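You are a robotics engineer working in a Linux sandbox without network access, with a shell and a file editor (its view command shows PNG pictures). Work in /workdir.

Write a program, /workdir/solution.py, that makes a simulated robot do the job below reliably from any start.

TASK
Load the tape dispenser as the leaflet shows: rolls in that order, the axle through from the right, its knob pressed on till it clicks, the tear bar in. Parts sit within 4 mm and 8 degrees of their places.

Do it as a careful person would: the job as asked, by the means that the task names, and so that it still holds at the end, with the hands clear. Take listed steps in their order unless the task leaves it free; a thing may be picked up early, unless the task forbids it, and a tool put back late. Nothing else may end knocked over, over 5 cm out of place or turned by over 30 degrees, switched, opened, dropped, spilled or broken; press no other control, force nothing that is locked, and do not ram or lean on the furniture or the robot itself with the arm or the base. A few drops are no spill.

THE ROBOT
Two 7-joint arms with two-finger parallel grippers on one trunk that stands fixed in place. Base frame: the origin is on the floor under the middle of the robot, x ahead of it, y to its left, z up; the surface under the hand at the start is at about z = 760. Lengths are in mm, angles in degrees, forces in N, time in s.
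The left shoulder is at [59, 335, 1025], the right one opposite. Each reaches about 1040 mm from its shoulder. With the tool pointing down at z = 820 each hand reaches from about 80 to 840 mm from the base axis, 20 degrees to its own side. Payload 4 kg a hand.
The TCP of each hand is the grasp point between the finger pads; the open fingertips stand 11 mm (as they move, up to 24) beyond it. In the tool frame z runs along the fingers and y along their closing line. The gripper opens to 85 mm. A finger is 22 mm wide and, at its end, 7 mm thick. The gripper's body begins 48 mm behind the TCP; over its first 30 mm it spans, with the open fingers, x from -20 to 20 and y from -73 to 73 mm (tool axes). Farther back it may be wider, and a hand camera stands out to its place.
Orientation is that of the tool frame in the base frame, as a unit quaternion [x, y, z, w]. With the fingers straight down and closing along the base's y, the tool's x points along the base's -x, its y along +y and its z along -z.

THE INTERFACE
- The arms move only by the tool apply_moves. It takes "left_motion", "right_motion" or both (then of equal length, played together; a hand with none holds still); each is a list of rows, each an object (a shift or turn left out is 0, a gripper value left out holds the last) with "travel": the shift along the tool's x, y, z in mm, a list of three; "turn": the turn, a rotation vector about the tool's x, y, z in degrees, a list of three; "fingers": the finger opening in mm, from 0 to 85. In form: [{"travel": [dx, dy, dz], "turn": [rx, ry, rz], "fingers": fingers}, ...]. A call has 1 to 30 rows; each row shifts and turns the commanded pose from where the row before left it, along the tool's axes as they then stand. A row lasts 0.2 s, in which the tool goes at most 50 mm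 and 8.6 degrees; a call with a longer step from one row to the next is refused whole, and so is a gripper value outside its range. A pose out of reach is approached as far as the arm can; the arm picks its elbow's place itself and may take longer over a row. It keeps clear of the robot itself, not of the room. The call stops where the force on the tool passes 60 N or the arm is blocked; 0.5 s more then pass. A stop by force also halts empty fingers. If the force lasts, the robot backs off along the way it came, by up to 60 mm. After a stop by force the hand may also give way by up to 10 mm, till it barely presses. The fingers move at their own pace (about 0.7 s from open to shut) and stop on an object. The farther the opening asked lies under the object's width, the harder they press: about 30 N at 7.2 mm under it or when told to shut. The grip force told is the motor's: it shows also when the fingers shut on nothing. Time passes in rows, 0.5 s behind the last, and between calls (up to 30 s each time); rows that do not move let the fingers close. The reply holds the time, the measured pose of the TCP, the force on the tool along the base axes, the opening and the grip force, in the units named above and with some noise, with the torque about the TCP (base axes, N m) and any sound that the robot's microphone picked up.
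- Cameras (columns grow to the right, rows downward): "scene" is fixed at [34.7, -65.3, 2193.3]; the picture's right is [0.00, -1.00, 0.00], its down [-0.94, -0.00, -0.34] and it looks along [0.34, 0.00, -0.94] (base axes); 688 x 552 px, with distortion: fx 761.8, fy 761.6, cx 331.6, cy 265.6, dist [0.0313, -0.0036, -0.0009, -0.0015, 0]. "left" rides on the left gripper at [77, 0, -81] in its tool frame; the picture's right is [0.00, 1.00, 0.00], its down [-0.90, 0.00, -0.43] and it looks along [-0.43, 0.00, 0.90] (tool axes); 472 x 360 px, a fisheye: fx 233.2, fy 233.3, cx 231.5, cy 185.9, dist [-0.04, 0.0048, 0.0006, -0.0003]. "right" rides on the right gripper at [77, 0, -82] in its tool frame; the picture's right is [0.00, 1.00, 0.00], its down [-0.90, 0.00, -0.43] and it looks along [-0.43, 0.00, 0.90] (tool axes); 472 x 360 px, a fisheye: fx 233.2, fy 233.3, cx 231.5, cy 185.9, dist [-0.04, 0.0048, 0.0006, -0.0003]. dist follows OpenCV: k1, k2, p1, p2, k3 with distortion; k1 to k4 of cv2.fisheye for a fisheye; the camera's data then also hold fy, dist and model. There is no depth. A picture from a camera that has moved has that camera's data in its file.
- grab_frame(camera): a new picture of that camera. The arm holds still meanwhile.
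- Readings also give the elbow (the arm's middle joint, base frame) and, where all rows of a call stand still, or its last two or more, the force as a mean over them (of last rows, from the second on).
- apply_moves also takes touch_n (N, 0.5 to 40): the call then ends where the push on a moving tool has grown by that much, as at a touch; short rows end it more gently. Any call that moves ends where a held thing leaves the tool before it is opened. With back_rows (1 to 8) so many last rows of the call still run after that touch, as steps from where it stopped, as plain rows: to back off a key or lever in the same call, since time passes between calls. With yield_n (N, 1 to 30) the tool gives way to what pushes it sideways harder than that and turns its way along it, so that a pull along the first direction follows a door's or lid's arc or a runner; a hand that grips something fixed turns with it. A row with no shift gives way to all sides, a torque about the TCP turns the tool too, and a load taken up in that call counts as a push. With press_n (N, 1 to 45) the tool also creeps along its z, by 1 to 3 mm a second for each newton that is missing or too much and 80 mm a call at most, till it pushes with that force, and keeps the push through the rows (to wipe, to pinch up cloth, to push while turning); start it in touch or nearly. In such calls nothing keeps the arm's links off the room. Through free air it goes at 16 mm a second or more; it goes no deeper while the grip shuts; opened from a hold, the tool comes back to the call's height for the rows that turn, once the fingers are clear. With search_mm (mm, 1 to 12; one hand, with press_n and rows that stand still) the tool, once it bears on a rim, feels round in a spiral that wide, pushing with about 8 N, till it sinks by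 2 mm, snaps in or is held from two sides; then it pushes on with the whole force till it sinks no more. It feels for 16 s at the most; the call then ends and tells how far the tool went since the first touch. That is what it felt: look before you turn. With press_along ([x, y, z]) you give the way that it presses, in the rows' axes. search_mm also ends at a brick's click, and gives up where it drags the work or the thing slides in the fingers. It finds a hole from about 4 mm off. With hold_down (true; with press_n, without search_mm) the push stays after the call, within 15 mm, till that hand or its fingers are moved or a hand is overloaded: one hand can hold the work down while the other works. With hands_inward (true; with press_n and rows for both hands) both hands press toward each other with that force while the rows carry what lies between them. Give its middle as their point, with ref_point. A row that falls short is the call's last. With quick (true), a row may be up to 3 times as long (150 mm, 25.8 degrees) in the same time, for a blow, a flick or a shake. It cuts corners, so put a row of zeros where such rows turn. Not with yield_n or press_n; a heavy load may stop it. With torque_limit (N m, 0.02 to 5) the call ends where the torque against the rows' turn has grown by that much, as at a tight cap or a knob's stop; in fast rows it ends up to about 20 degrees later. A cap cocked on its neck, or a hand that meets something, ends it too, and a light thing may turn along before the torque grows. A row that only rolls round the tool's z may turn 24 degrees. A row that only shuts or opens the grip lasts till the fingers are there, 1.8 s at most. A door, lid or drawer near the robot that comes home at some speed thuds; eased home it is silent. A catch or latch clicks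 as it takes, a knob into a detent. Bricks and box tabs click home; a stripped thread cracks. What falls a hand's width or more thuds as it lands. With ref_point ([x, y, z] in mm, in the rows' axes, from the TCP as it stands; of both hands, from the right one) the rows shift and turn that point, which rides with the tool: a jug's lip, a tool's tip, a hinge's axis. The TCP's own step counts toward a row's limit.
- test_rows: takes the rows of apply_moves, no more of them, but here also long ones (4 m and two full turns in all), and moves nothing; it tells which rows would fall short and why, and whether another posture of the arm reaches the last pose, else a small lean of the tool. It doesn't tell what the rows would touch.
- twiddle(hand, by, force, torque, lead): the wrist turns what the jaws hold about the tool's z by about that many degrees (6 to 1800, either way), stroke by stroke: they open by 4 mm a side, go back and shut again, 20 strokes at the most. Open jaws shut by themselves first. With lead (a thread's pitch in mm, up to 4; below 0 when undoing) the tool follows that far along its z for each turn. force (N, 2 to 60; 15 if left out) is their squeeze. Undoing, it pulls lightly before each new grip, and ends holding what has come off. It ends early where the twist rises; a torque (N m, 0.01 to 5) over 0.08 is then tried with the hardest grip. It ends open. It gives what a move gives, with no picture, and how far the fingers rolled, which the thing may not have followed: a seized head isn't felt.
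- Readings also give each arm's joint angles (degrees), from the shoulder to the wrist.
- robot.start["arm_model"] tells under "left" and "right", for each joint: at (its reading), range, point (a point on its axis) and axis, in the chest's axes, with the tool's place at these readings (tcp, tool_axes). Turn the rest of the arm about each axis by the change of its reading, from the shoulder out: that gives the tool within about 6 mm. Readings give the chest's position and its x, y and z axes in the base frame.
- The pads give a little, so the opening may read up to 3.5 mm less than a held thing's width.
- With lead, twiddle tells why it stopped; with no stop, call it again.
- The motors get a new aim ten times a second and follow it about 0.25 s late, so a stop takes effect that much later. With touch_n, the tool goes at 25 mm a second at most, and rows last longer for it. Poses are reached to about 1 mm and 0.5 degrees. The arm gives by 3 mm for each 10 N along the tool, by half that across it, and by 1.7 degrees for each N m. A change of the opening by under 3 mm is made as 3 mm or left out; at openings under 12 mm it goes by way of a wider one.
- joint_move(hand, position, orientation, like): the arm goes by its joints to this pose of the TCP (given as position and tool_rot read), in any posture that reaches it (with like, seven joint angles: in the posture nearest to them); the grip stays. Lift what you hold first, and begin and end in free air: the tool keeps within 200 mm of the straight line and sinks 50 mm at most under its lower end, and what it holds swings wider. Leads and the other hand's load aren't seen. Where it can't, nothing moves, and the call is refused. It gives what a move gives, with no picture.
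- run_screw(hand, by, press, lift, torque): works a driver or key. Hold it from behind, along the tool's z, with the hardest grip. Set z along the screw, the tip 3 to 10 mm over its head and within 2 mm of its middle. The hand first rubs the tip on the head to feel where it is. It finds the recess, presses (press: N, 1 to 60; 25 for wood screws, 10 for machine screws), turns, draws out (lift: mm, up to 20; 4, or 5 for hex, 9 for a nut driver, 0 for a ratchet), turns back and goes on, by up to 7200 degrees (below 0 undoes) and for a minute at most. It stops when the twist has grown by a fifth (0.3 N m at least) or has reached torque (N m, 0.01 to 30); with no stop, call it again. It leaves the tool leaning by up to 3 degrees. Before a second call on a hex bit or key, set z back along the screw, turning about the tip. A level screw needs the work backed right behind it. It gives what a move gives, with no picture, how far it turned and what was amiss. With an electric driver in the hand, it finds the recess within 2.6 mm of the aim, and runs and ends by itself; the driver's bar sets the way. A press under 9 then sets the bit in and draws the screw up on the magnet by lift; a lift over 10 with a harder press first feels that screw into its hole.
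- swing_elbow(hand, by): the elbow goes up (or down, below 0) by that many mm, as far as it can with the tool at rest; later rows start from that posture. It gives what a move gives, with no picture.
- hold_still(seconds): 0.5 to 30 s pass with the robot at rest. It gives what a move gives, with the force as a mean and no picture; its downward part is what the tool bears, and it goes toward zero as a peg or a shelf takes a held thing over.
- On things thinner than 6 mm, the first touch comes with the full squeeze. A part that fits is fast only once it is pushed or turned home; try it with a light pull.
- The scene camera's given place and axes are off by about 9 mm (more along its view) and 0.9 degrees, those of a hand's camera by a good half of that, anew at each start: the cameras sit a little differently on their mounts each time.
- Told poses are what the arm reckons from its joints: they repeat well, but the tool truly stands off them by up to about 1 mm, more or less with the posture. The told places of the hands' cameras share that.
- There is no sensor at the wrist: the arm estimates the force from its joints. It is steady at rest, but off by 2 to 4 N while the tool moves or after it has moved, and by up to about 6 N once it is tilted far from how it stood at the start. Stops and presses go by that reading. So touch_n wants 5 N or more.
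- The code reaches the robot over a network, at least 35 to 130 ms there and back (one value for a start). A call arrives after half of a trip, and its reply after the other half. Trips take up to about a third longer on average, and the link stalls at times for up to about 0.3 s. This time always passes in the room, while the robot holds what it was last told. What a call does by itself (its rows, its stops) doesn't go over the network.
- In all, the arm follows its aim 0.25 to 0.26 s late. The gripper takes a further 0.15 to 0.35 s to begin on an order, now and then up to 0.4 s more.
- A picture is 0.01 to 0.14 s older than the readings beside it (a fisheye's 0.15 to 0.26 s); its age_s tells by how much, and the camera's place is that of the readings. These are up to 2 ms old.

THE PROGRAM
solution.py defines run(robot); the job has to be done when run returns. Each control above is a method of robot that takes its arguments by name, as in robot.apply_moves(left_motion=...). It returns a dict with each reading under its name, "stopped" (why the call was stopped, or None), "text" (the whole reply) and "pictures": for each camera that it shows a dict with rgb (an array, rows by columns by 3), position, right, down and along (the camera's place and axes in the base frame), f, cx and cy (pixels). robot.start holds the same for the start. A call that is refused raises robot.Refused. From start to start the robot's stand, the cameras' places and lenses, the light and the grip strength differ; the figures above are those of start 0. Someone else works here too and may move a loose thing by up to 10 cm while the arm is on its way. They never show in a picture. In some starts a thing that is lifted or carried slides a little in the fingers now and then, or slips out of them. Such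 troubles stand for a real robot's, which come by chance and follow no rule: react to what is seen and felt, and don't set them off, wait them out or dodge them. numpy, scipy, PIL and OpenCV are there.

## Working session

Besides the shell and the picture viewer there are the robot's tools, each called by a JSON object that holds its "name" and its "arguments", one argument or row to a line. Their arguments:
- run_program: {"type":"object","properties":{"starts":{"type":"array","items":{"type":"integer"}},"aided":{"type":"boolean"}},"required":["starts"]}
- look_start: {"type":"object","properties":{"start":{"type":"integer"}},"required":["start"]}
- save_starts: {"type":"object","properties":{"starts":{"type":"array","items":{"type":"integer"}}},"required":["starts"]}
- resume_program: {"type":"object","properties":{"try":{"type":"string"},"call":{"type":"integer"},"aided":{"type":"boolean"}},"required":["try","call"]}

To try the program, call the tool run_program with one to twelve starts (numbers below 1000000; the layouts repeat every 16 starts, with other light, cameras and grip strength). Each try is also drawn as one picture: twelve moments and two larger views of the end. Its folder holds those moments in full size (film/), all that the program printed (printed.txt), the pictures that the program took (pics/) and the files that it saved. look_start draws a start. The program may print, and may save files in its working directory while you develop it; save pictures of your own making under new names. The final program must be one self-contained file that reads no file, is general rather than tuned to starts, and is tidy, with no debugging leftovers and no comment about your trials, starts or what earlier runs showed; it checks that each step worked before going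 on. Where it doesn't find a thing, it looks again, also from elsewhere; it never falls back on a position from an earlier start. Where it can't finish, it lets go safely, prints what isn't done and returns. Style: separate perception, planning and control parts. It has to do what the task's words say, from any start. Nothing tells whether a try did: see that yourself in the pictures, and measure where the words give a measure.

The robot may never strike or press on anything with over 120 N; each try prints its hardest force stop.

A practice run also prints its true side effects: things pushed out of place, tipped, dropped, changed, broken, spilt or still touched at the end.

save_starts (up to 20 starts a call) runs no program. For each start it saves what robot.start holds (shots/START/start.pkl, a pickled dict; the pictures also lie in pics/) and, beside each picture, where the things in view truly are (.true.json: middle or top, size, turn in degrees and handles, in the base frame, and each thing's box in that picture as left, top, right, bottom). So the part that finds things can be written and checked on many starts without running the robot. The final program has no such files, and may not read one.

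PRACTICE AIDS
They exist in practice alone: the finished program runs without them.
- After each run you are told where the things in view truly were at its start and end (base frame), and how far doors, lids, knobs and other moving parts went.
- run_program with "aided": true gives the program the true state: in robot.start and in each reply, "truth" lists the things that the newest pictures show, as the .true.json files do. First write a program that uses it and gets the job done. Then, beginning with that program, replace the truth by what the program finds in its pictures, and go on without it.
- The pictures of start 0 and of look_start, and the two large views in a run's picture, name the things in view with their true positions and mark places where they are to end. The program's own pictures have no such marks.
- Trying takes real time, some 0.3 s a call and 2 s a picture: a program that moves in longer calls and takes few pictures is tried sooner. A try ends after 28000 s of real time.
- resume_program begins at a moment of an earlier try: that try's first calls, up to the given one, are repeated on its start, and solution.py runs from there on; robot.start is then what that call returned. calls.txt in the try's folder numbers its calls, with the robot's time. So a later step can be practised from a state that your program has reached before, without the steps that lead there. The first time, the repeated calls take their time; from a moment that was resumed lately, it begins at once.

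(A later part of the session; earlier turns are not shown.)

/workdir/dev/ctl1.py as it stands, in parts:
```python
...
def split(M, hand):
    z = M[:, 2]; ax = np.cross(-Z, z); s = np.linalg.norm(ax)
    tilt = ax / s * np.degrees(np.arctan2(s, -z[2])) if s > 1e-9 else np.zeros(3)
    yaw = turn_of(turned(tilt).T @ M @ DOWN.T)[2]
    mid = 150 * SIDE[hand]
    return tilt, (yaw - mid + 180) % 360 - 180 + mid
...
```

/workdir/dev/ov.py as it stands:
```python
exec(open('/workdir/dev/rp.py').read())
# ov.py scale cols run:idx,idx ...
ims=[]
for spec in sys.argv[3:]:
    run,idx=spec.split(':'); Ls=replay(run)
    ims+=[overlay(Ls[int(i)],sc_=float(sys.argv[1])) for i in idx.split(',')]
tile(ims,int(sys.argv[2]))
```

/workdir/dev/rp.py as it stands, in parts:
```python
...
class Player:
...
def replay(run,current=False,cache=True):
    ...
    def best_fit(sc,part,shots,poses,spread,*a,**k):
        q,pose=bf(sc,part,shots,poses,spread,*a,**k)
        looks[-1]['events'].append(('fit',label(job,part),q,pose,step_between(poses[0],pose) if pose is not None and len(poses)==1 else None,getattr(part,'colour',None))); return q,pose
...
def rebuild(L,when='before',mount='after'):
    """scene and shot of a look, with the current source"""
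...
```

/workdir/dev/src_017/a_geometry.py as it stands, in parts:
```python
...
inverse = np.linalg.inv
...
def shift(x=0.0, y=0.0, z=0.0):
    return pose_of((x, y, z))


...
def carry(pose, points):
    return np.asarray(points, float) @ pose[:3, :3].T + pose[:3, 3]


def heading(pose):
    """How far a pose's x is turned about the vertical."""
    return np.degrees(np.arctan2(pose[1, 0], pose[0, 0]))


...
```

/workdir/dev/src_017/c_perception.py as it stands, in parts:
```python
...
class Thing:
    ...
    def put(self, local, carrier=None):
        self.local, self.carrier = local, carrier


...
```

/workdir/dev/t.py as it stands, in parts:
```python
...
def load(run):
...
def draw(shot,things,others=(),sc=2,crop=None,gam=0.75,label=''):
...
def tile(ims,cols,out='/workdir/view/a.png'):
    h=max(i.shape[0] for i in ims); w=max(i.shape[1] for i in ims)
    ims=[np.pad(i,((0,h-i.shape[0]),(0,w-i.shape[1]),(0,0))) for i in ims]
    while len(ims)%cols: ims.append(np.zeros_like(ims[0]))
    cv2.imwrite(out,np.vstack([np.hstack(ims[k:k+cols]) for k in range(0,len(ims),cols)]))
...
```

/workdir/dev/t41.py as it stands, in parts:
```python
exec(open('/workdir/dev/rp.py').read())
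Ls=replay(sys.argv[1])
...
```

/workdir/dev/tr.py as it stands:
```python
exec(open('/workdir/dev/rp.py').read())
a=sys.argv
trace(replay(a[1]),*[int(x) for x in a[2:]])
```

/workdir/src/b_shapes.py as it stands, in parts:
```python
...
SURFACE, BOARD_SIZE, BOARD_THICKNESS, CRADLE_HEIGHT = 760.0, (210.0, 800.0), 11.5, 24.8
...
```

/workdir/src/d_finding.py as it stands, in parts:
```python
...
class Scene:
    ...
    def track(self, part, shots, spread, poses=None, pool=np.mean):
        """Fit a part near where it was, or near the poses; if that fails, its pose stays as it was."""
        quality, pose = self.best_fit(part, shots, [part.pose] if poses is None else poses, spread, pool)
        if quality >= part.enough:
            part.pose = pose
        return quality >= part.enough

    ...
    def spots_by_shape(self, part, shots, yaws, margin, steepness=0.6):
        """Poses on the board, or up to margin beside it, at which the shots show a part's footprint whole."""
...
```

```bash
cd /workdir; sleep 400; ls -la runs/019_*/trace.txt | awk '{print $5,$9}'; sed -n '1,2p;12,45p' runs/019_start33/trace.txt | cut -c1-330
```

```text
6308 runs/019_start28/trace.txt
9303 runs/019_start29/trace.txt
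0 runs/019_start30/trace.txt
7481 runs/019_start31/trace.txt
8169 runs/019_start32/trace.txt
6157 runs/019_start33/trace.txt
6306 runs/019_start34/trace.txt
7247 runs/019_start35/trace.txt
0 runs/019_start36/trace.txt
0 #3 11s l find_stand | #4 right  
1 #6 20s r find_stand | board 0.75 [526, -78, 772] | stand 0.56 [557, -37, 772]
11 #29 60s r view_board<read_order | knob 0.66 [464, 42, 786] | knob 0.73 [464, 41, 786] | knob 0.76 [463, 39, 786] | knob 0.76 [464, 38, 786] | knob 0.04 [468, -249, 786] | knob 0.05 [461, -274, 786] | axle 0.10 [508, 98, 797] | axle 0.43 [462, -158, 797] | axle 0.29 [466, -166, 797] | axle 0.35 [462, -170, 797] | axle 0.33 [46
12 #32 76s l read_order | panel 0.82 [670, 176, 815]
13 #34 79s l read_order | panel 0.82 [670, 172, 815]
14 #37 86s r read_order | panel 0.82 [672, 179, 815]
15 #39 89s r read_order | panel 0.34 [727, -234, 871]
16 #41 91s r read_order | panel 0.33 [727, -268, 870]
17 #43 93s r read_order | panel 0.27 [648, -429, 769] | "he order of the rolls: the leaflet's rolls are not all found"
18 #46 99s l view_board<read_order | 
19 #48 101s l view_board<read_order | 
20 #51 107s r view_board<read_order | 
21 #53 109s r view_board<read_order | 
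22 #55 111s r view_board<read_order | 
23 #57 112s r view_board<read_order | knob 0.72 [464, 43, 786] | knob 0.73 [464, 41, 786] | knob 0.79 [464, 39, 786] | knob 0.77 [464, 38, 786] | knob 0.08 [463, -455, 786] | knob 0.08 [463, -445, 786] | axle 0.08 [507, 96, 797] | axle 0.44 [462, -159, 797] | axle 0.40 [463, -166, 797] | axle 0.18 [-10.4, 16.4, -4.0] | axle 0.62
24 #60 128s l read_order | panel 0.81 [670, 174, 815]
25 #62 133s l aim_at<pick<fetch<LR | roll2 0.76 [1.2, -1.0, -0.3] | #64 8  l:d[-0.3, -0.1, 0.4] F[-2, -2, 1]
26 #67 141s l look_at_held<hover<LR | roll2 0.86 [0.9, -1.6, -0.6] | roll2 0.86 [-0.0, 0.8, -1.5, -0.4, -0.0, 0.2] | stand 0.73 [-0.0, 0.3, -0.1] | #69 8 stopped in row 3 (left hand): the force on the tool changed  l:d[-0.3, -4.0, 33.5] F[-1, 1, 0] | "roll 1: the roll does not go into its slot"
27 #71 144s l look_at_held<hover<LR | roll2 0.13 [-3.5, -2.8, 0.2] | roll2 0.48 [0.0, 9.0, -8.1, 35.6, -0.0, -0.2] | stand 0.71 [0.1, 0.2, 0.1] | #73 8 stopped in row 3 (left hand): the force on the tool changed  l:d[-0.3, -0.0, 18.4] F[-2, -2, 0] | "roll 1: the roll does not go into its slot" | #75 6  l:d[0.4, -0.4, -0.2] F[-2,
28 #78 156s l aim_at<pick<fetch<LR | roll2 0.80 [3.4, -4.2, 7.2]
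29 #80 157s l aim_at<pick<fetch<LR | roll2 0.78 [0.1, 0.4, 0.4] | #82 8  l:d[0.6, -0.3, -0.5] F[-3, -1, 0]
30 #85 165s l look_at_held<hover<LR | roll2 0.86 [0.8, -0.6, -0.3] | roll2 0.84 [0.0, 1.0, -0.8, -0.8, 0.0, -0.3] | stand 0.73 [-0.1, -0.2, -0.1] | #87 8 stopped in row 3 (left hand): the force on the tool changed  l:d[3.9, -1.0, 33.5] F[-2, 0, 1] | "roll 1: the roll does not go into its slot" | #89 6  l:d[-0.4, 0.3, -0.3] F[-2,
31 #92 175s l aim_at<pick<fetch<LR | roll2 0.65 [1.6, 3.0, -0.6] | #94 8  l:d[-1.2, 0.1, 0.0] F[0, 1, 2]
32 #97 182s l look_at_held<hover<LR | roll2 0.87 [0.7, -5.9, 0.1] | roll2 0.87 [-0.0, 0.9, -6.0, -0.0, 0.0, 0.3] | stand 0.72 [0.1, 0.6, 0.1] | #99 8 stopped in row 3 (left hand): the force on the tool changed  l:d[0.1, -7.4, 28.8] F[-3, -1, 0] | "roll 1: the roll does not go into its slot"
33 #101 186s l look_at_held<hover<LR | roll2 0.22 [5.9, 0.1, 13.5] | roll2 0.34 [-0.4, 1.1, 5.7, 17.0, 0.1, -4.5] | "roll 1: the roll is not seen in the fingers" | #103 6  l:d[0.0, -0.1, -0.3] F[-2, 1, 1]
34 #106 194s l aim_at<pick<fetch<LR | roll2 0.00  | "roll 1: the roll is not where it was"
35 #108 197s l view_board<recover<pick<fetch<LR | roll2 0.87 [575, 175, 784] | roll2 0.89 [574, 176, 787]
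36 #110 201s l examine<recover<pick<fetch<LR | 
37 #112 204s l examine<recover<pick<fetch<LR | roll2 0.81 [2.0, -3.4, 0.3, 1.9, -0.1, -3.1] | roll2 0.83 [576, 176, 783]
38 #114 209s l aim_at<pick<fetch<LR | roll2 0.86 [-0.2, -0.3, 0.3, 3.6, -0.0, 0.4] | #116 8  l:d[-0.7, 0.1, -0.3] F[-1, 0, 2]
39 #119 218s l look_at_held<hand_over<fetch<LR | roll2 0.63 [1.3, 1.1, 4.7] | roll2 0.63 [1.3, 1.1, 5.0] | #123 right  
40 #129 246s r look_at_held<hover<LR | roll2 0.89 [1.8, -1.4, 0.9] | roll2 0.89 [-0.0, 1.6, -1.2, 1.1, -0.0, 0.0] | stand 0.73 [-0.7, -0.4, 0.4] | #131 8 stopped in row 3 (right hand): the force on the tool changed r:d[-0.1, 1.3, 36.2] F[0, 1, 0] | "roll 1: the roll does not go into its slot"
41 #133 250s r look_at_held<hover<LR | roll2 0.39 [6.3, 6.1, 1.4] | roll2 0.85 [0.0, 0.0, 16.2, -0.8, 0.0, 0.0] | stand 0.69 [-0.0, -0.1, -0.3] | #135 8 stopped in row 3 (right hand): the force on the tool changed r:d[0.6, 0.1, 37.4] F[-1, 0, 2] | "roll 1: the roll does not go into its slot" | #137 6 stopped in row 7 (right hand
42 #141 268s l aim_at<pick<fetch<LR | roll2 0.78 [3.3, -0.7, -0.1] | #143 8  l:d[-1.0, 0.1, -0.4] F[0, -2, 2]
43 #146 275s l look_at_held<hover<LR | roll2 0.86 [0.1, -1.3, -0.2] | roll2 0.83 [0.0, 0.2, -1.3, -0.3, 0.0, 0.5] | stand 0.73 [0.8, 1.2, -0.2] | #148 8 stopped in row 4 (left hand): the force on the tool changed  l:d[2.1, -6.6, 27.6] F[-3, -1, 0] | "roll 1: the roll does not go into its slot"
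44 #150 278s l look_at_held<hover<LR | roll2 0.22 [-8.4, 2.8, -5.1] | roll2 0.62 [-0.2, 1.0, 4.1, 30.5, -0.3, -0.3] | stand 0.71 [0.0, 0.8, 0.5] | #152 8 stopped in row 3 (left hand): the force on the tool changed  l:d[0.6, -0.4, 29.7] F[-1, -2, 1] | "roll 1: the roll does not go into its slot" | #154 6  l:d[-0.6, -0.1, -0.0] F[
```

```bash
cd /workdir; python3 dev/ov.py 1.3 3 019_start33:0,1,2,3,4,26
```

```text
(no output)
```

View /workdir/view/a.png

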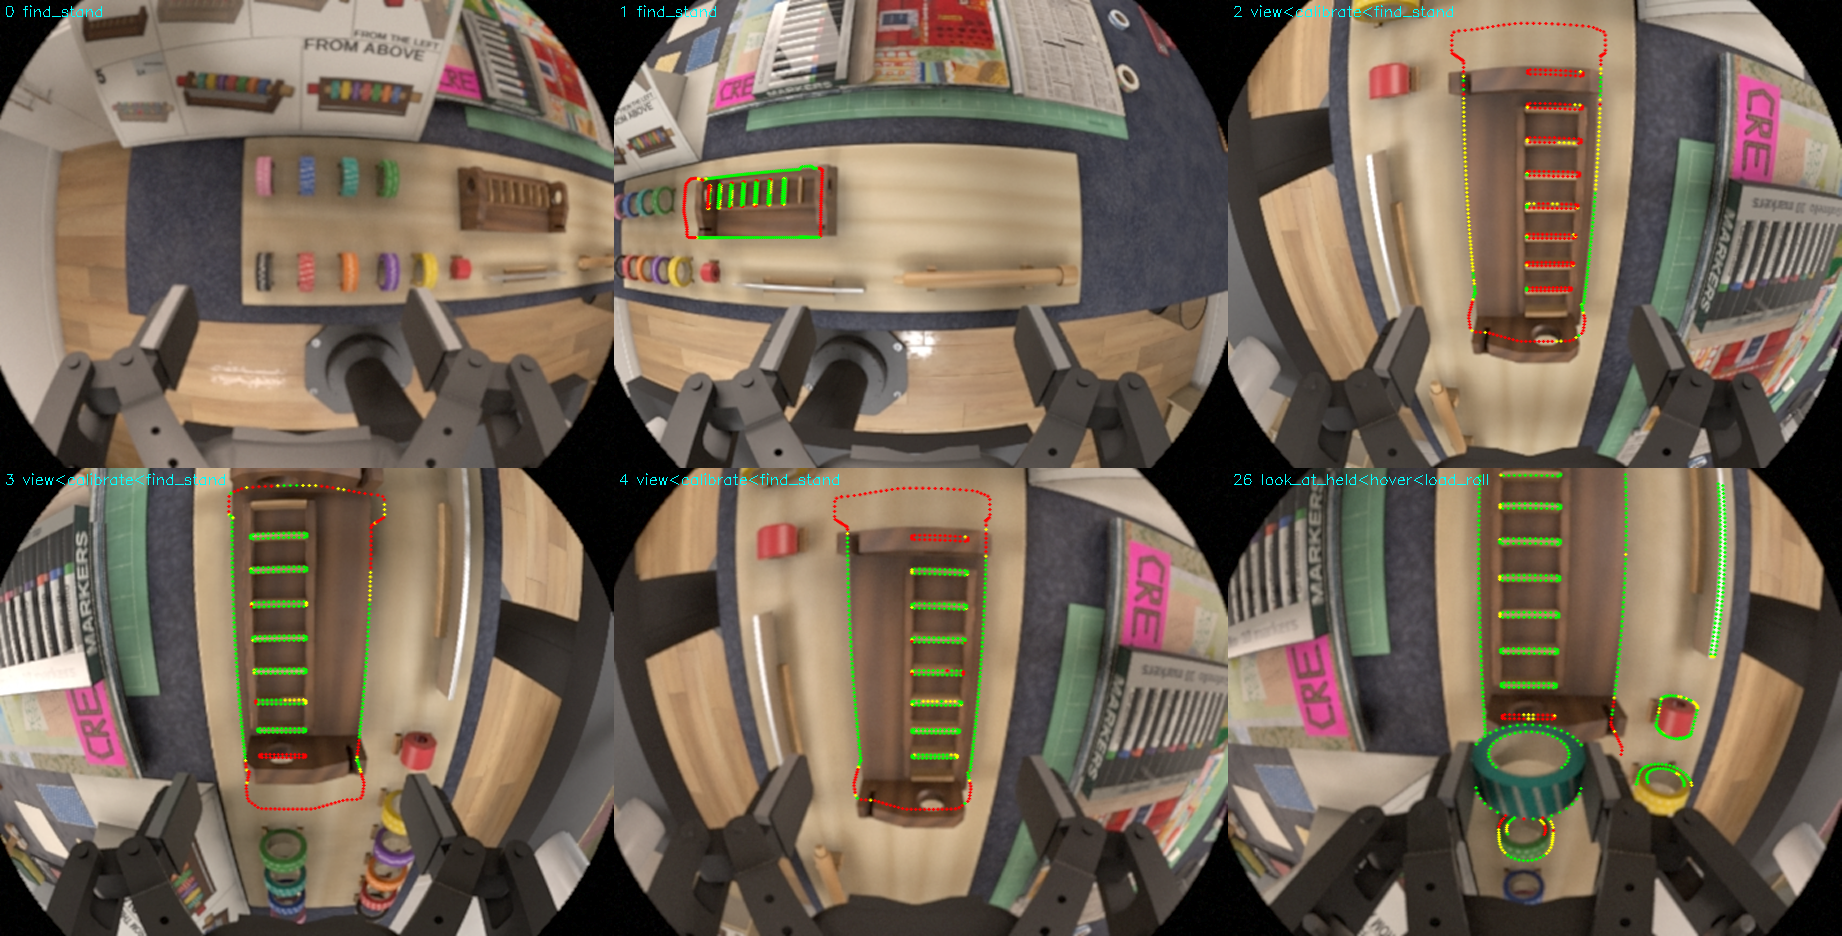

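```bash
cd /workdir; grep -n "roll 7" runs/019_start32/trace.txt | head -3 | cut -c1-50; tail -32 runs/019_start32/trace.txt | head -16 | cut -c1-260; ls -la runs/019_*/trace.txt | awk '{print $5,$9}' | tail -5
```

```text
48:47 #144 267s l aim_at<pick<fetch<LR | roll4 0.0
52:51 #152 284s l aim_at<pick<fetch<LR | roll4 0.0
56:55 #160 300s l aim_at<pick<fetch<LR | roll4 0.0
48 #146 272s l view_board<recover<pick<fetch<LR | roll4 0.85 [622, 225, 787] | roll4 0.82 [622, 225, 787]
49 #148 276s l examine<recover<pick<fetch<LR | 
50 #150 279s l examine<recover<pick<fetch<LR | roll4 0.92 [-2.0, -1.7, -1.0, 5.6, -0.0, -1.7] | roll4 0.92 [624, 225, 785]
51 #152 284s l aim_at<pick<fetch<LR | roll4 0.00  | "roll 7: the roll is not where it was"
52 #154 288s l view_board<recover<pick<fetch<LR | roll4 0.82 [622, 225, 787] | roll4 0.82 [621, 225, 789]
53 #156 292s l examine<recover<pick<fetch<LR | 
54 #158 296s l examine<recover<pick<fetch<LR | roll4 0.93 [-1.0, -3.7, -3.5, 4.4, -0.2, -2.4] | roll4 0.93 [624, 225, 785]
55 #160 300s l aim_at<pick<fetch<LR | roll4 0.00  | "roll 7: the roll is not where it was"
56 #162 305s l view_board<recover<pick<fetch<LR | roll4 0.81 [621, 225, 790] | roll4 0.83 [621, 225, 790]
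57 #164 308s l examine<recover<pick<fetch<LR | 
58 #166 312s l examine<recover<pick<fetch<LR | roll4 0.93 [3.7, -4.4, 0.5, 4.5, -0.1, 4.7] | roll4 0.93 [624, 225, 785]
59 #168 316s l aim_at<pick<fetch<LR | roll4 0.00  | "roll 7: the roll is not where it was"
60 #170 321s l view_board<recover<pick<fetch<LR | roll4 0.79 [622, 225, 787] | roll4 0.82 [620, 225, 789]
61 #172 324s l examine<recover<pick<fetch<LR | 
62 #174 327s l examine<recover<pick<fetch<LR | roll4 0.92 [3.8, -3.9, 0.5, 4.0, 0.1, 2.6] | roll4 0.92 [624, 225, 786]
63 #176 332s l aim_at<pick<fetch<LR | roll4 0.00  | "roll 7: the roll is not where it was"
8169 runs/019_start32/trace.txt
6157 runs/019_start33/trace.txt
6306 runs/019_start34/trace.txt
7247 runs/019_start35/trace.txt
0 runs/019_start36/trace.txt
```

```bash
cd /workdir; sed -n '42,48p' runs/019_start32/trace.txt | cut -c1-330; python3 dev/ov.py 1.3 3 019_start32:42,44,46,49,50,51
```

```text
41 #125 232s r look_at_held<hover<LR | roll0 0.73 [0.8, -1.5, 0.1] | roll0 0.73 [0.0, 0.9, -1.6, -0.1, 0.0, -0.4] | stand 0.77 [0.2, -0.0, -0.0] | #127 8  r:d[0.0, 0.4, 0.3] F[0, 1, 2]
42 #129 236s r astray<confirm<LR | stand 0.80 [0.6, -0.2, 0.0] | roll0 0.72 [1.8, -0.2, -0.0]
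43 #131 240s r aim_at<pick<fetch<LR | roll4 0.79 [0.8, -0.9, -0.5] | #133 8  r:d[0.9, -1.0, 0.2] F[1, 0, 2] | #135  stopped in row 6 (right hand): the held thing left the tool; r:d[-1.1, 270.9, 12.2] F[1, 0, 2] | "ng left the tool; the commanded pose is now the measured one"
44 #138 255s l view_board<recover<pick<fetch<LR | roll4 0.82 [624, 226, 781] | roll4 0.83 [622, 224, 786]
45 #140 259s l examine<recover<pick<fetch<LR | 
46 #142 263s l examine<recover<pick<fetch<LR | roll4 0.93 [-0.1, -1.4, -1.9, 7.4, -0.1, -1.6] | roll4 0.93 [624, 225, 784]
47 #144 267s l aim_at<pick<fetch<LR | roll4 0.00  | "roll 7: the roll is not where it was"
```

View /workdir/view/a.png

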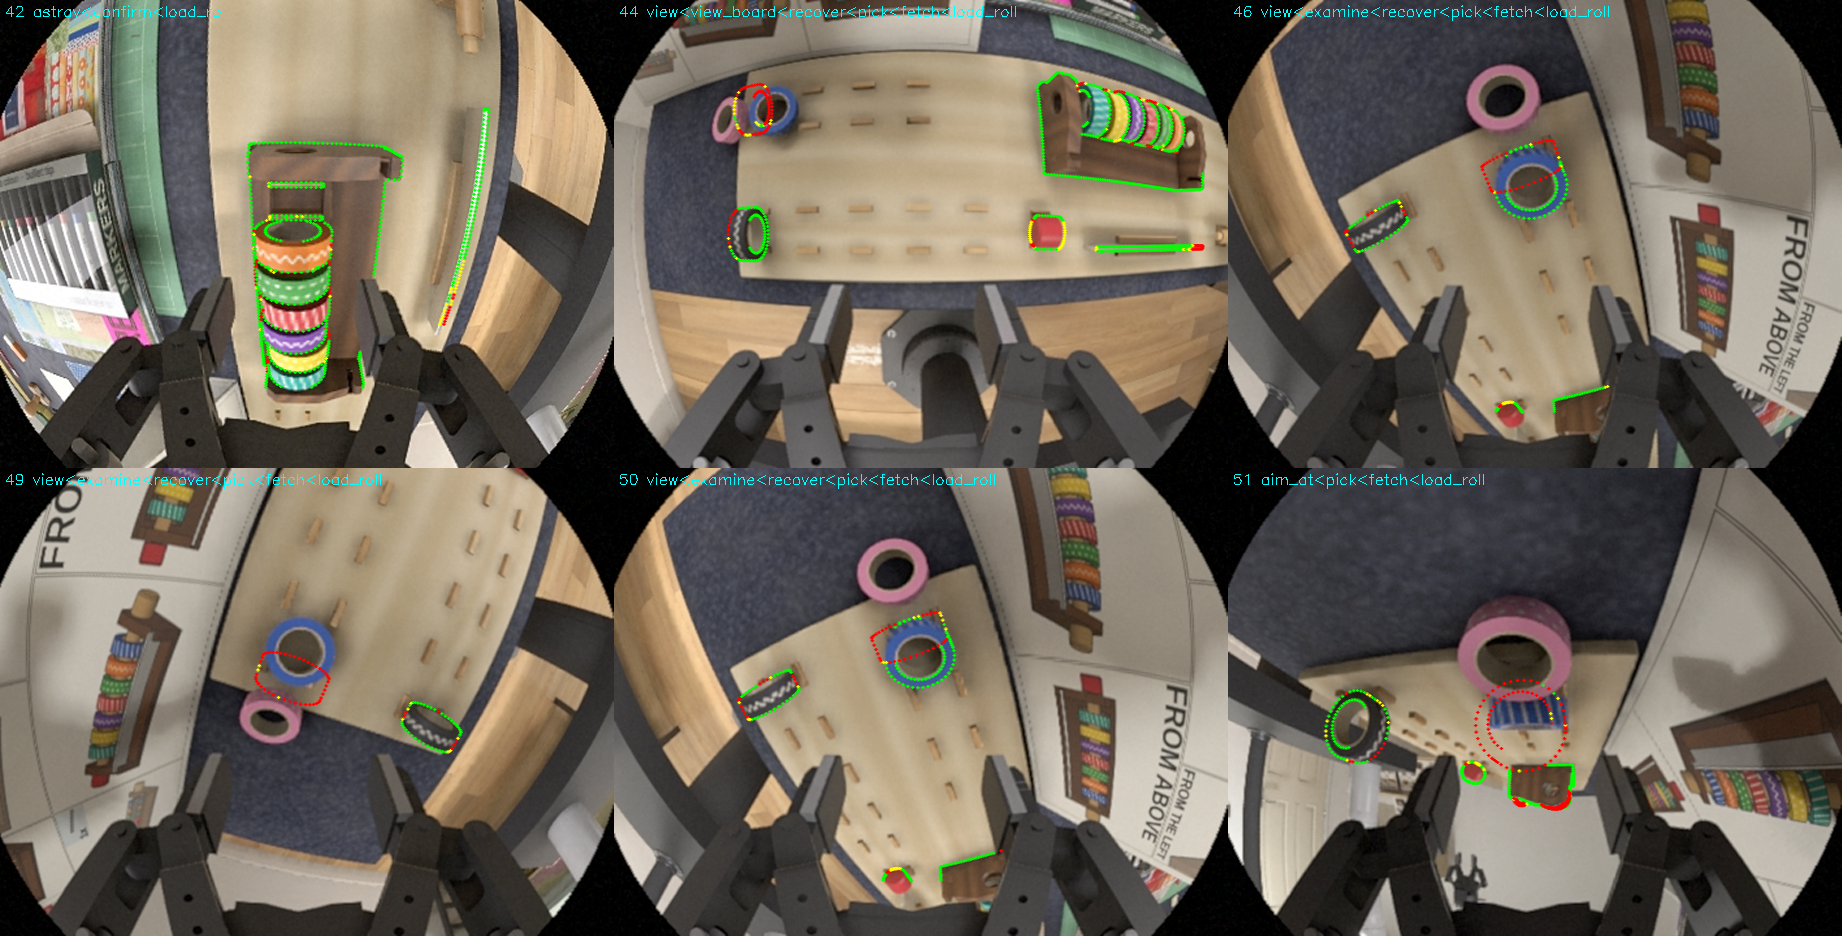

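```bash
cd /workdir; sleep 300; for s in 28 29 31 32 33 34 35 36 37 38 39 30; do echo -n "$s: "; sed -n '12p' runs/019_start$s/trace.txt | tr '|' '\n' | grep -E "axle" | tr '\n' ' ' | sed 's/axle//g' | cut -c1-250; echo; done; ps aux | grep tr.py | grep -v grep | awk '{print $10,$NF}'
```

```text
28:   0.09 [539, 4, 797]    0.15 [485, -165, 797]    0.30 [484, -167, 797]    0.26 [487, -274, 797]    0.45 [513, -545, 797]    0.57 [514, -542, 797]  

29:   0.15 [2.3, -10.4, 1.8]    0.33 [586, -67, 796]    0.23 [585, -91, 796]    0.21 [589, -228, 796]    0.60 [612, -442, 796]    0.61 [613, -442, 796]  

31:   0.18 [1.1, -9.0, 2.1]    0.24 [585, -163, 797]    0.35 [584, -171, 797]    0.22 [620, -505, 797]    0.32 [614, -519, 797]    0.44 [615, -558, 797]  

32:   0.08 [540, 51, 797]    0.43 [512, -209, 797]    0.27 [485, -103, 797]    0.26 [485, -156, 797]    0.32 [514, -429, 797]    0.41 [514, -508, 797]  

33:   0.10 [508, 98, 797]    0.43 [462, -158, 797]    0.29 [466, -166, 797]    0.35 [462, -170, 797]    0.33 [464, -419, 797]    0.21 [464, -399, 797]  

34:   0.19 [690, -116, 796]    0.26 [588, -260, 796]    0.26 [587, -273, 796]    0.24 [612, -569, 796]    0.56 [614, -592, 796]    0.61 [615, -591, 796]  

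35:   0.12 [594, -6, 797]    0.22 [514, -209, 797]    0.18 [492, -255, 797]    0.21 [-7.2, 7.9, -3.5]    0.57 [513, -545, 797]    0.62 [514, -543, 797]  

36: 
37:   0.20 [691, -2, 796]    0.34 [615, -266, 796]    0.27 [584, -158, 796]    0.18 [-7.5, 11.7, -3.8]    0.53 [613, -542, 796]    0.58 [614, -542, 796]  

38: 
39: 
30:   0.20 [755, 11, 796]    0.25 [583, -166, 796]    0.22 [587, -203, 796]    0.27 [587, -207, 796]    0.20 [589, -290, 796]    0.27 [592, -556, 796]  

0:00 2>&1
0:00 2>&1
11:11 019_start36
0:00 2>&1
3:06 019_start38sed: can't read runs/019_start39/trace.txt: No such file or directory
```

```bash
cd /workdir; cat > dev/t42.py <<'E'
import cv2,glob,numpy as np,pickle
ims=[]
for s in range(28,40):
    start,calls=pickle.load(open(f'/workdir/runs/019_start{s}/rec.pkl','rb'))
    pics=[r['pictures'][a['camera']]['rgb'] for n,a,r in calls if n=='grab_frame']
    im=cv2.resize(pics[11][110:230,10:310,::-1],None,fx=2,fy=2,interpolation=cv2.INTER_CUBIC).copy()
    cv2.putText(im,str(s),(4,16),0,0.6,(255,0,0),2); ims.append(im)
cv2.imwrite('/workdir/view/a.png',np.vstack([np.hstack(ims[k:k+3]) for k in range(0,12,3)]))
E
python3 dev/t42.py
```

```text
(no output)
```

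View /workdir/view/a.png

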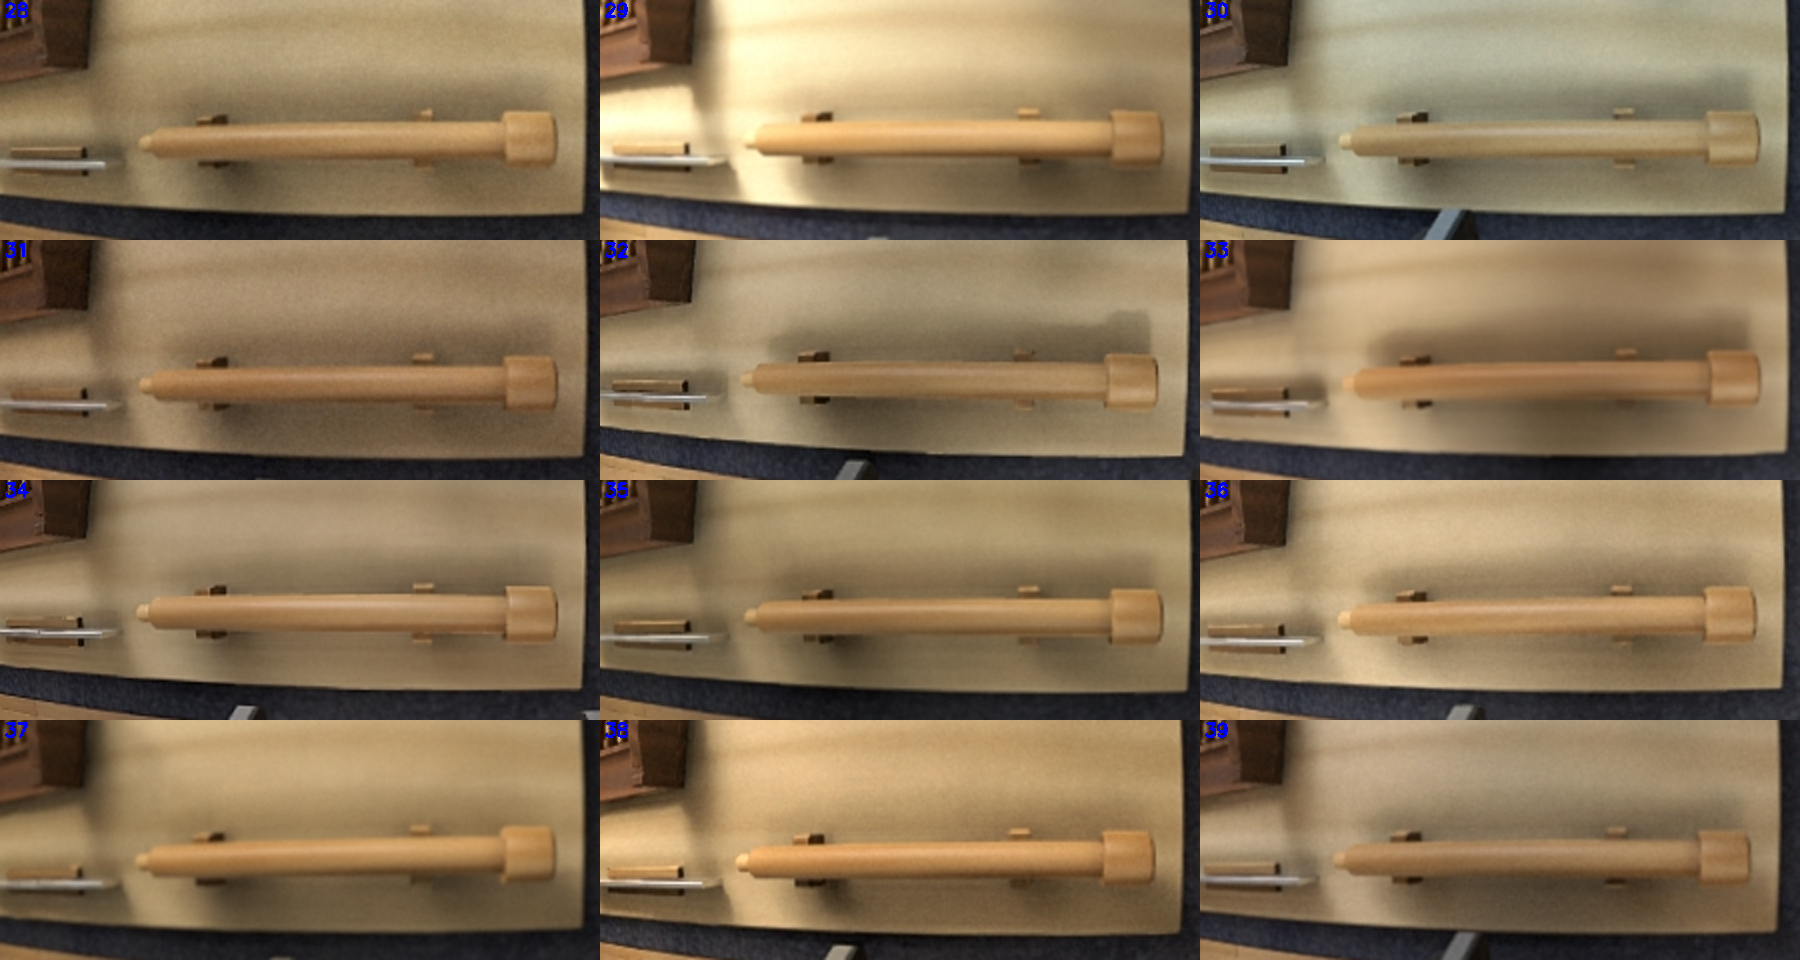

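```bash
cd /workdir; cat > dev/t42.py <<'E'
import cv2,glob,numpy as np,pickle
ims=[]
for s in (28,30,31,32,33,36,39):
    start,calls=pickle.load(open(f'/workdir/runs/019_start{s}/rec.pkl','rb'))
    pics=[r['pictures'][a['camera']]['rgb'] for n,a,r in calls if n=='grab_frame']
    log=np.log(cv2.GaussianBlur(pics[11].astype(np.float32),(0,0),0.7)+10)[125:215,10:310]
    for tint in ((9,0,-9),(14,-10,-4),(4,2,-2)):
        lv=log@np.float32(tint); lv-=np.median(lv)
        im=np.clip(100+lv*70,0,255).astype(np.uint8)
        im=cv2.cvtColor(cv2.resize(im,None,fx=2,fy=2,interpolation=cv2.INTER_CUBIC),cv2.COLOR_GRAY2BGR)
        cv2.putText(im,f'{s} {tint}',(4,16),0,0.6,(0,255,255),1); ims.append(im)
cv2.imwrite('/workdir/view/a.png',np.vstack([np.hstack(ims[k:k+3]) for k in range(0,len(ims),3)]))
E
python3 dev/t42.py
```

```text
(no output)
```

View /workdir/view/a.png

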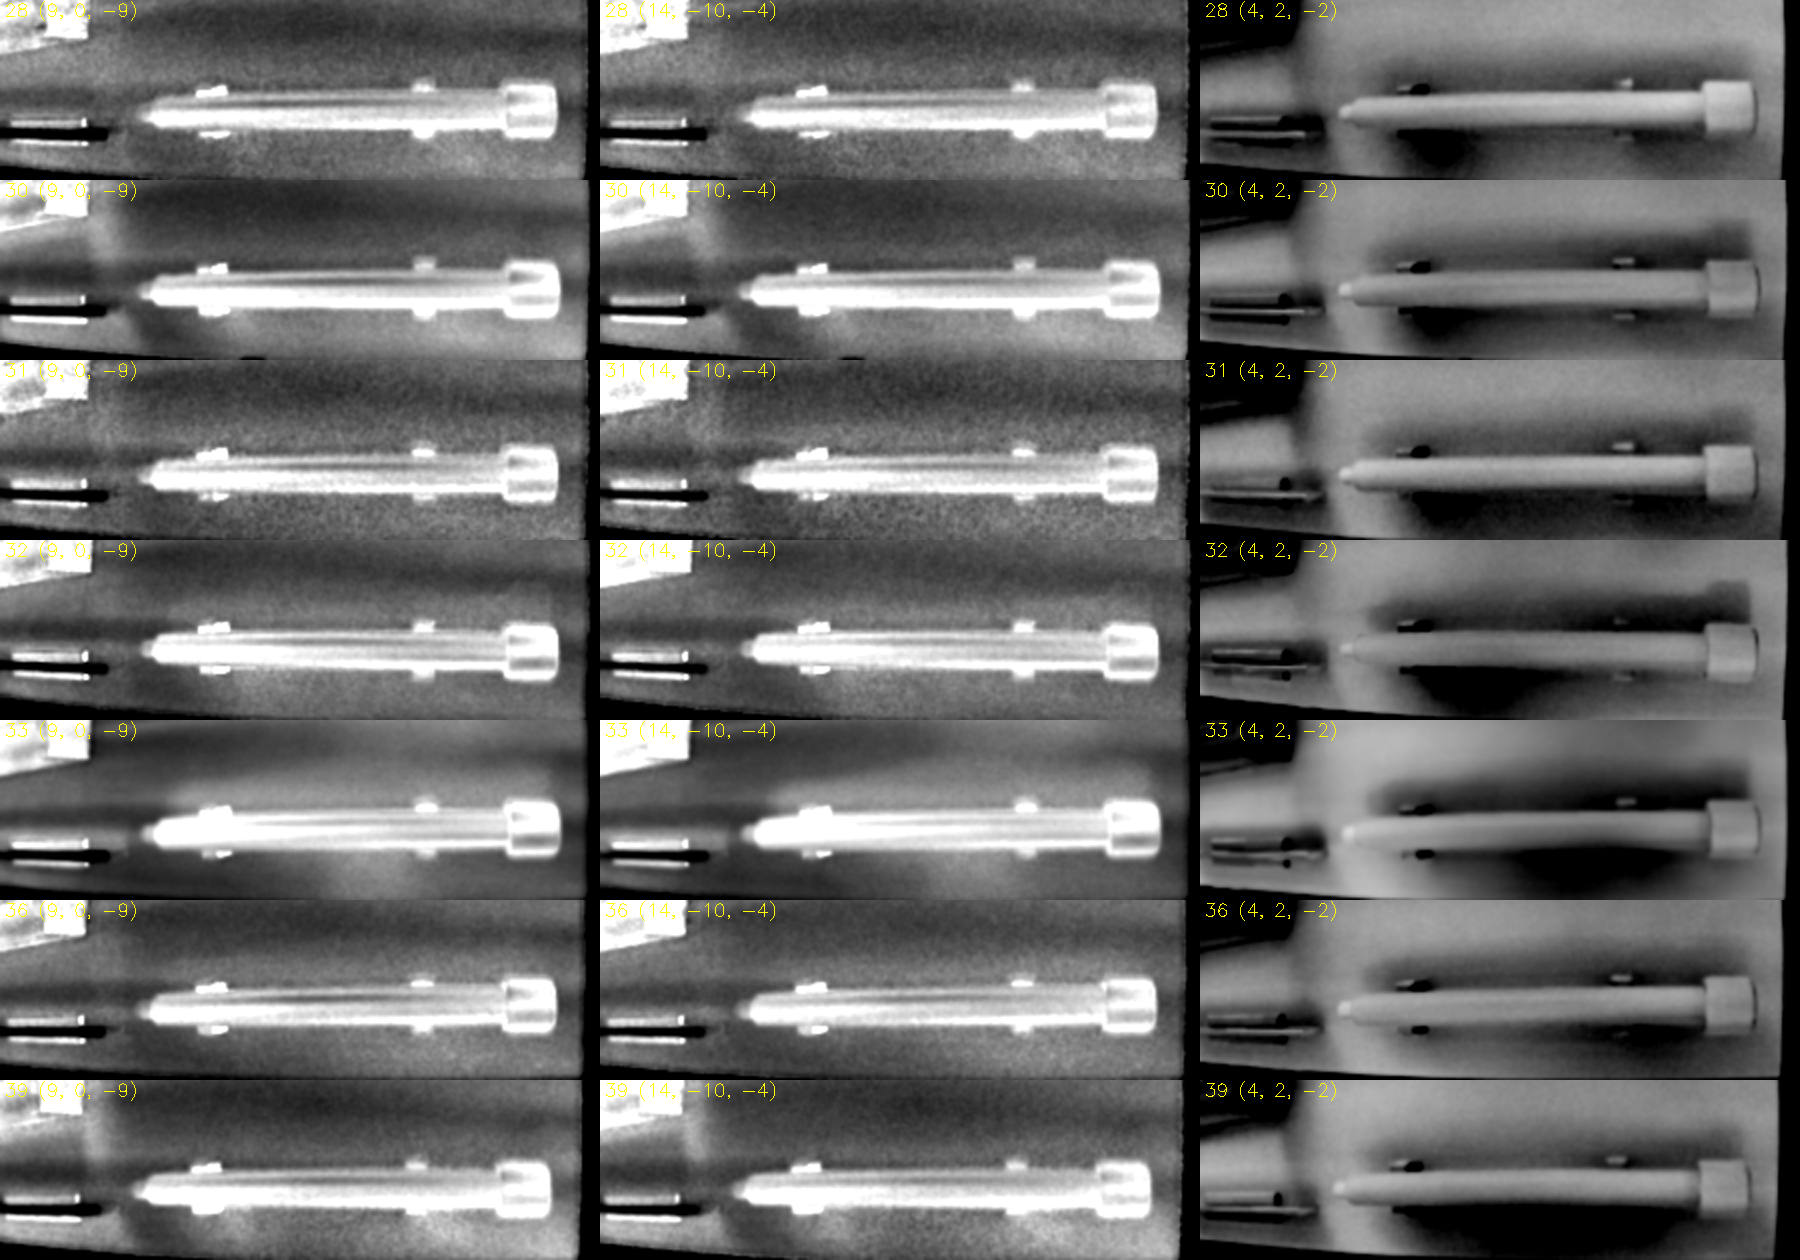

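```bash
cd /workdir; cat > dev/t43.py <<'E'
exec(open('/workdir/dev/rp.py').read())
ims=[]
for run in sys.argv[1:]:
    Ls=replay(run)
    L=Ls[11]; sc,s,by=rebuild(L,'after'); sc.axle.put(None); sc.bar.put(None)
    part=sc.axle; width,length=part.footprint
    spots=sc.spots_by_shape(part,[s],range(-12,13,4),width/2-17)
    print(run)
    for p in spots:
        q,pose=sc.best_fit(part,[s],[p],(10, 8 + length / 15, 0, 0, 0, 2 + 300 / length),max)
        print('  ',carry(inverse(sc.board.pose),p[:3,3]).round(),round(heading(p),1),f'{q:.2f}',None if pose is None else carry(inverse(sc.board.pose),pose[:3,3]).round())
    part.pose=sc.board.pose@shift(-62,-362,CRADLE_HEIGHT)
    print('  truth fit',sc.best_fit(part,[s],[part.pose],(4,4,0,0,0,2))[0], sc.board.place, heading(sc.board.pose))
    sc.track(part,[s],(4,4,0,0,0,2))
    ims.append(draw(s,[part],sc=3,crop=(900,240),label=run))
tile(ims,2)
E
timeout 300 python3 dev/t43.py 019_start31 019_start32 019_start33 019_start30
```

```text
019_start31
   [ -58. -377.   25.] 4.2 0.44 [ -64. -377.   25.]
   [ -64. -340.   25.] 0.2 0.00 None
   [ -60. -279.   25.] 4.2 0.18 [ -64. -283.   25.]
   [ -39. -419.   25.] 12.2 0.17 [ -62. -440.   25.]
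  truth fit 0.0 [ 678.27 -181.05  772.19] 0.16644681297221386
019_start32
   [ -64. -340.   25.] 0.0 0.00 None
   [ -64. -399.   25.] 0.0 0.40 [ -63. -377.   25.]
   [ -57. -360.   25.] 4.0 0.41 [ -62. -377.   25.]
   [ -60. -282.   25.] 4.0 0.26 [ -63. -301.   25.]
  truth fit 0.0 [ 576.57 -131.39  772.21] 0.043461674384396354
019_start33
   [ -60. -364.   25.] -0.2 0.00 None
   [ -55. -324.   25.] 3.8 0.21 [ -61. -321.   25.]
   [ -55. -286.   25.] 3.8 0.13 [ -61. -279.   25.]
   [ -49. -257.   25.] 7.8 0.11 [ -49. -271.   25.]
  truth fit 0.0 [526.09 -77.95 771.99] -0.21623901710275245
019_start30
   [ -84. -382.   25.] -7.9 0.27 [ -83. -377.   25.]
   [ -62. -364.   25.] 0.1 0.00 None
   [ -97. -417.   25.] -11.9 0.25 [ -96. -402.   25.]
  truth fit 0.0 [ 674.5  -179.26  771.5 ] 0.08840603889642586
```

View /workdir/view/a.png

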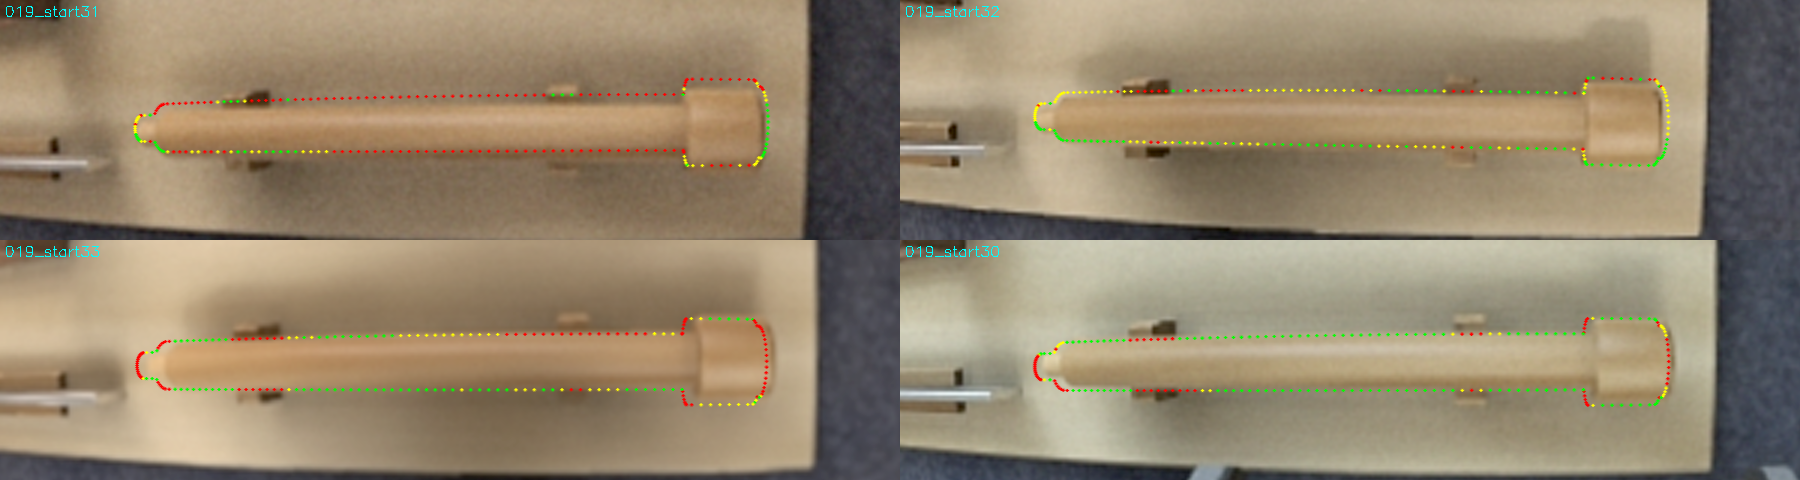

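```bash
cd /workdir; cat dev/t33.py | head -40; ls runs/*/looks.pkl | wc -l; ls runs/*/looks.pkl | cut -d/ -f2 | tr '\n' ' '; ps aux | grep tr.py | grep -v grep | awk '{print $10,$NF}'
```

```text
exec(open('/workdir/dev/rp.py').read())
data=pickle.load(open('dev/survey.pkl','rb'))
NAMES={'yellow':(-62,178),'purple':(-62,226),'orange':(-62,274),'red':(-62,322),'black':(-62,370),'green':(48,226),'teal':(48,274),'blue':(48,322),'pink':(48,370)}
def name_of(sc,p):
    l=carry(inverse(sc.board.pose),p)[:2]
    n=min(NAMES,key=lambda n:norm(l-NAMES[n])); return n if norm(l-NAMES[n])<7 else 'false'
if __name__=='__main__':
    bf=Scene.best_fit; res={}; ims=[]
    def best_fit(sc,part,shots,poses,spread,*a):
        q,p=bf(sc,part,shots,poses,spread,*a)
        if spread[0]==3 and part.name=='roll':
            n=name_of(sc,p[:3,3]); res.setdefault(n,[]).append(q)
            if q<0.52 and n!='false' or n=='false' and q>0.42:
                part.put(p); ims.append((n,q,draw(shots[0],[part],sc=3,crop=(170,220),label=f'{n} {q:.2f}')))
        return q,p
    Scene.best_fit=best_fit
    for run,Ls in data:
        sc=None
        for L in Ls[:3]:
            if 'view_board' not in L['stack']: continue
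            s0,s,by=rebuild(L); sc=sc or s0; sc.find_rolls(s)
    for n,v in res.items(): print(n,len(v),np.round(np.percentile(v,[0,10,50,90,100]),2))
    tile([i[2] for i in sorted(ims,key=lambda i:i[:2])][:45],9)
46
012_start1 012_start10 012_start14 012_start2 012_start4 012_start9 013_start16 013_start17 013_start18 013_start19 013_start20 013_start21 013_start22 013_start23 013_start24 013_start25 013_start26 013_start27 016_start1 016_start2 017_start0 017_start1 017_start2 017_start3 017_start4 017_start5 017_start6 017_start7 018_start10 018_start11 018_start12 018_start13 018_start14 018_start15 018_start8 018_start9 019_start28 019_start29 019_start30 019_start31 019_start32 019_start33 019_start34 019_start35 019_start37 019_start38 0:00 2>&1
0:00 2>&1
12:13 019_start36
0:00 2>&1
1:00 019_start39
```

```bash
cd /workdir; pkill -f "tr.py 019_start36"; cat > dev/mksurvey.py <<'E'
import pickle,glob
data=[]
for f in sorted(glob.glob('/workdir/runs/01[3789]_*/looks.pkl')+glob.glob('/workdir/runs/0[2-9]*/looks.pkl')):
    Ls=pickle.load(open(f,'rb')); run=f.split('/')[-2]
    idx=[i for i,L in enumerate(Ls) if L['stack'].endswith('read_order') or 'read_order<' in L['stack']]
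    if not idx: continue
    grp=[]
    for i in idx:
        if grp and 'view_board' in Ls[i]['stack'] and 'view_board' not in grp[-1]['stack']: break
        if len([g for g in grp if 'view_board' in g['stack']])==6 and 'view_board' in Ls[i]['stack']: break
        grp.append(Ls[i])
    extra=[L for L in Ls if 'hunt' in L['stack']]
    data.append((run,grp,extra))
    print(run,sum('view_board' in g['stack'] for g in grp),len(grp),len(extra),end='; ')
pickle.dump(data,open('/workdir/dev/survey2.pkl','wb'))
E
python3 dev/mksurvey.py
```

```text
013_start16 3 4 3; 013_start17 3 4 1; 013_start18 3 4 3; 013_start19 3 5 1; 013_start20 3 4 5; 013_start21 3 4 3; 013_start22 3 4 3; 013_start23 3 4 3; 013_start24 3 4 30; 013_start25 3 4 5; 013_start26 3 4 9; 013_start27 3 4 8; 017_start0 3 4 0; 017_start1 3 4 0; 017_start2 3 4 6; 017_start3 3 4 0; 017_start4 3 4 6; 017_start5 3 4 6; 017_start6 3 4 3; 017_start7 3 9 0; 018_start10 3 4 0; 018_start11 3 4 10; 018_start12 3 4 5; 018_start13 3 4 8; 018_start14 3 4 4; 018_start15 3 4 0; 018_start8 3 4 0; 018_start9 3 4 0; 019_start28 6 7 0; 019_start29 6 6 0; 019_start30 6 7 0; 019_start31 6 12 0; 019_start32 6 12 0; 019_start33 6 12 0; 019_start34 6 7 0; 019_start35 6 7 0; 019_start37 6 7 0; 019_start38 6 7 0; 
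```

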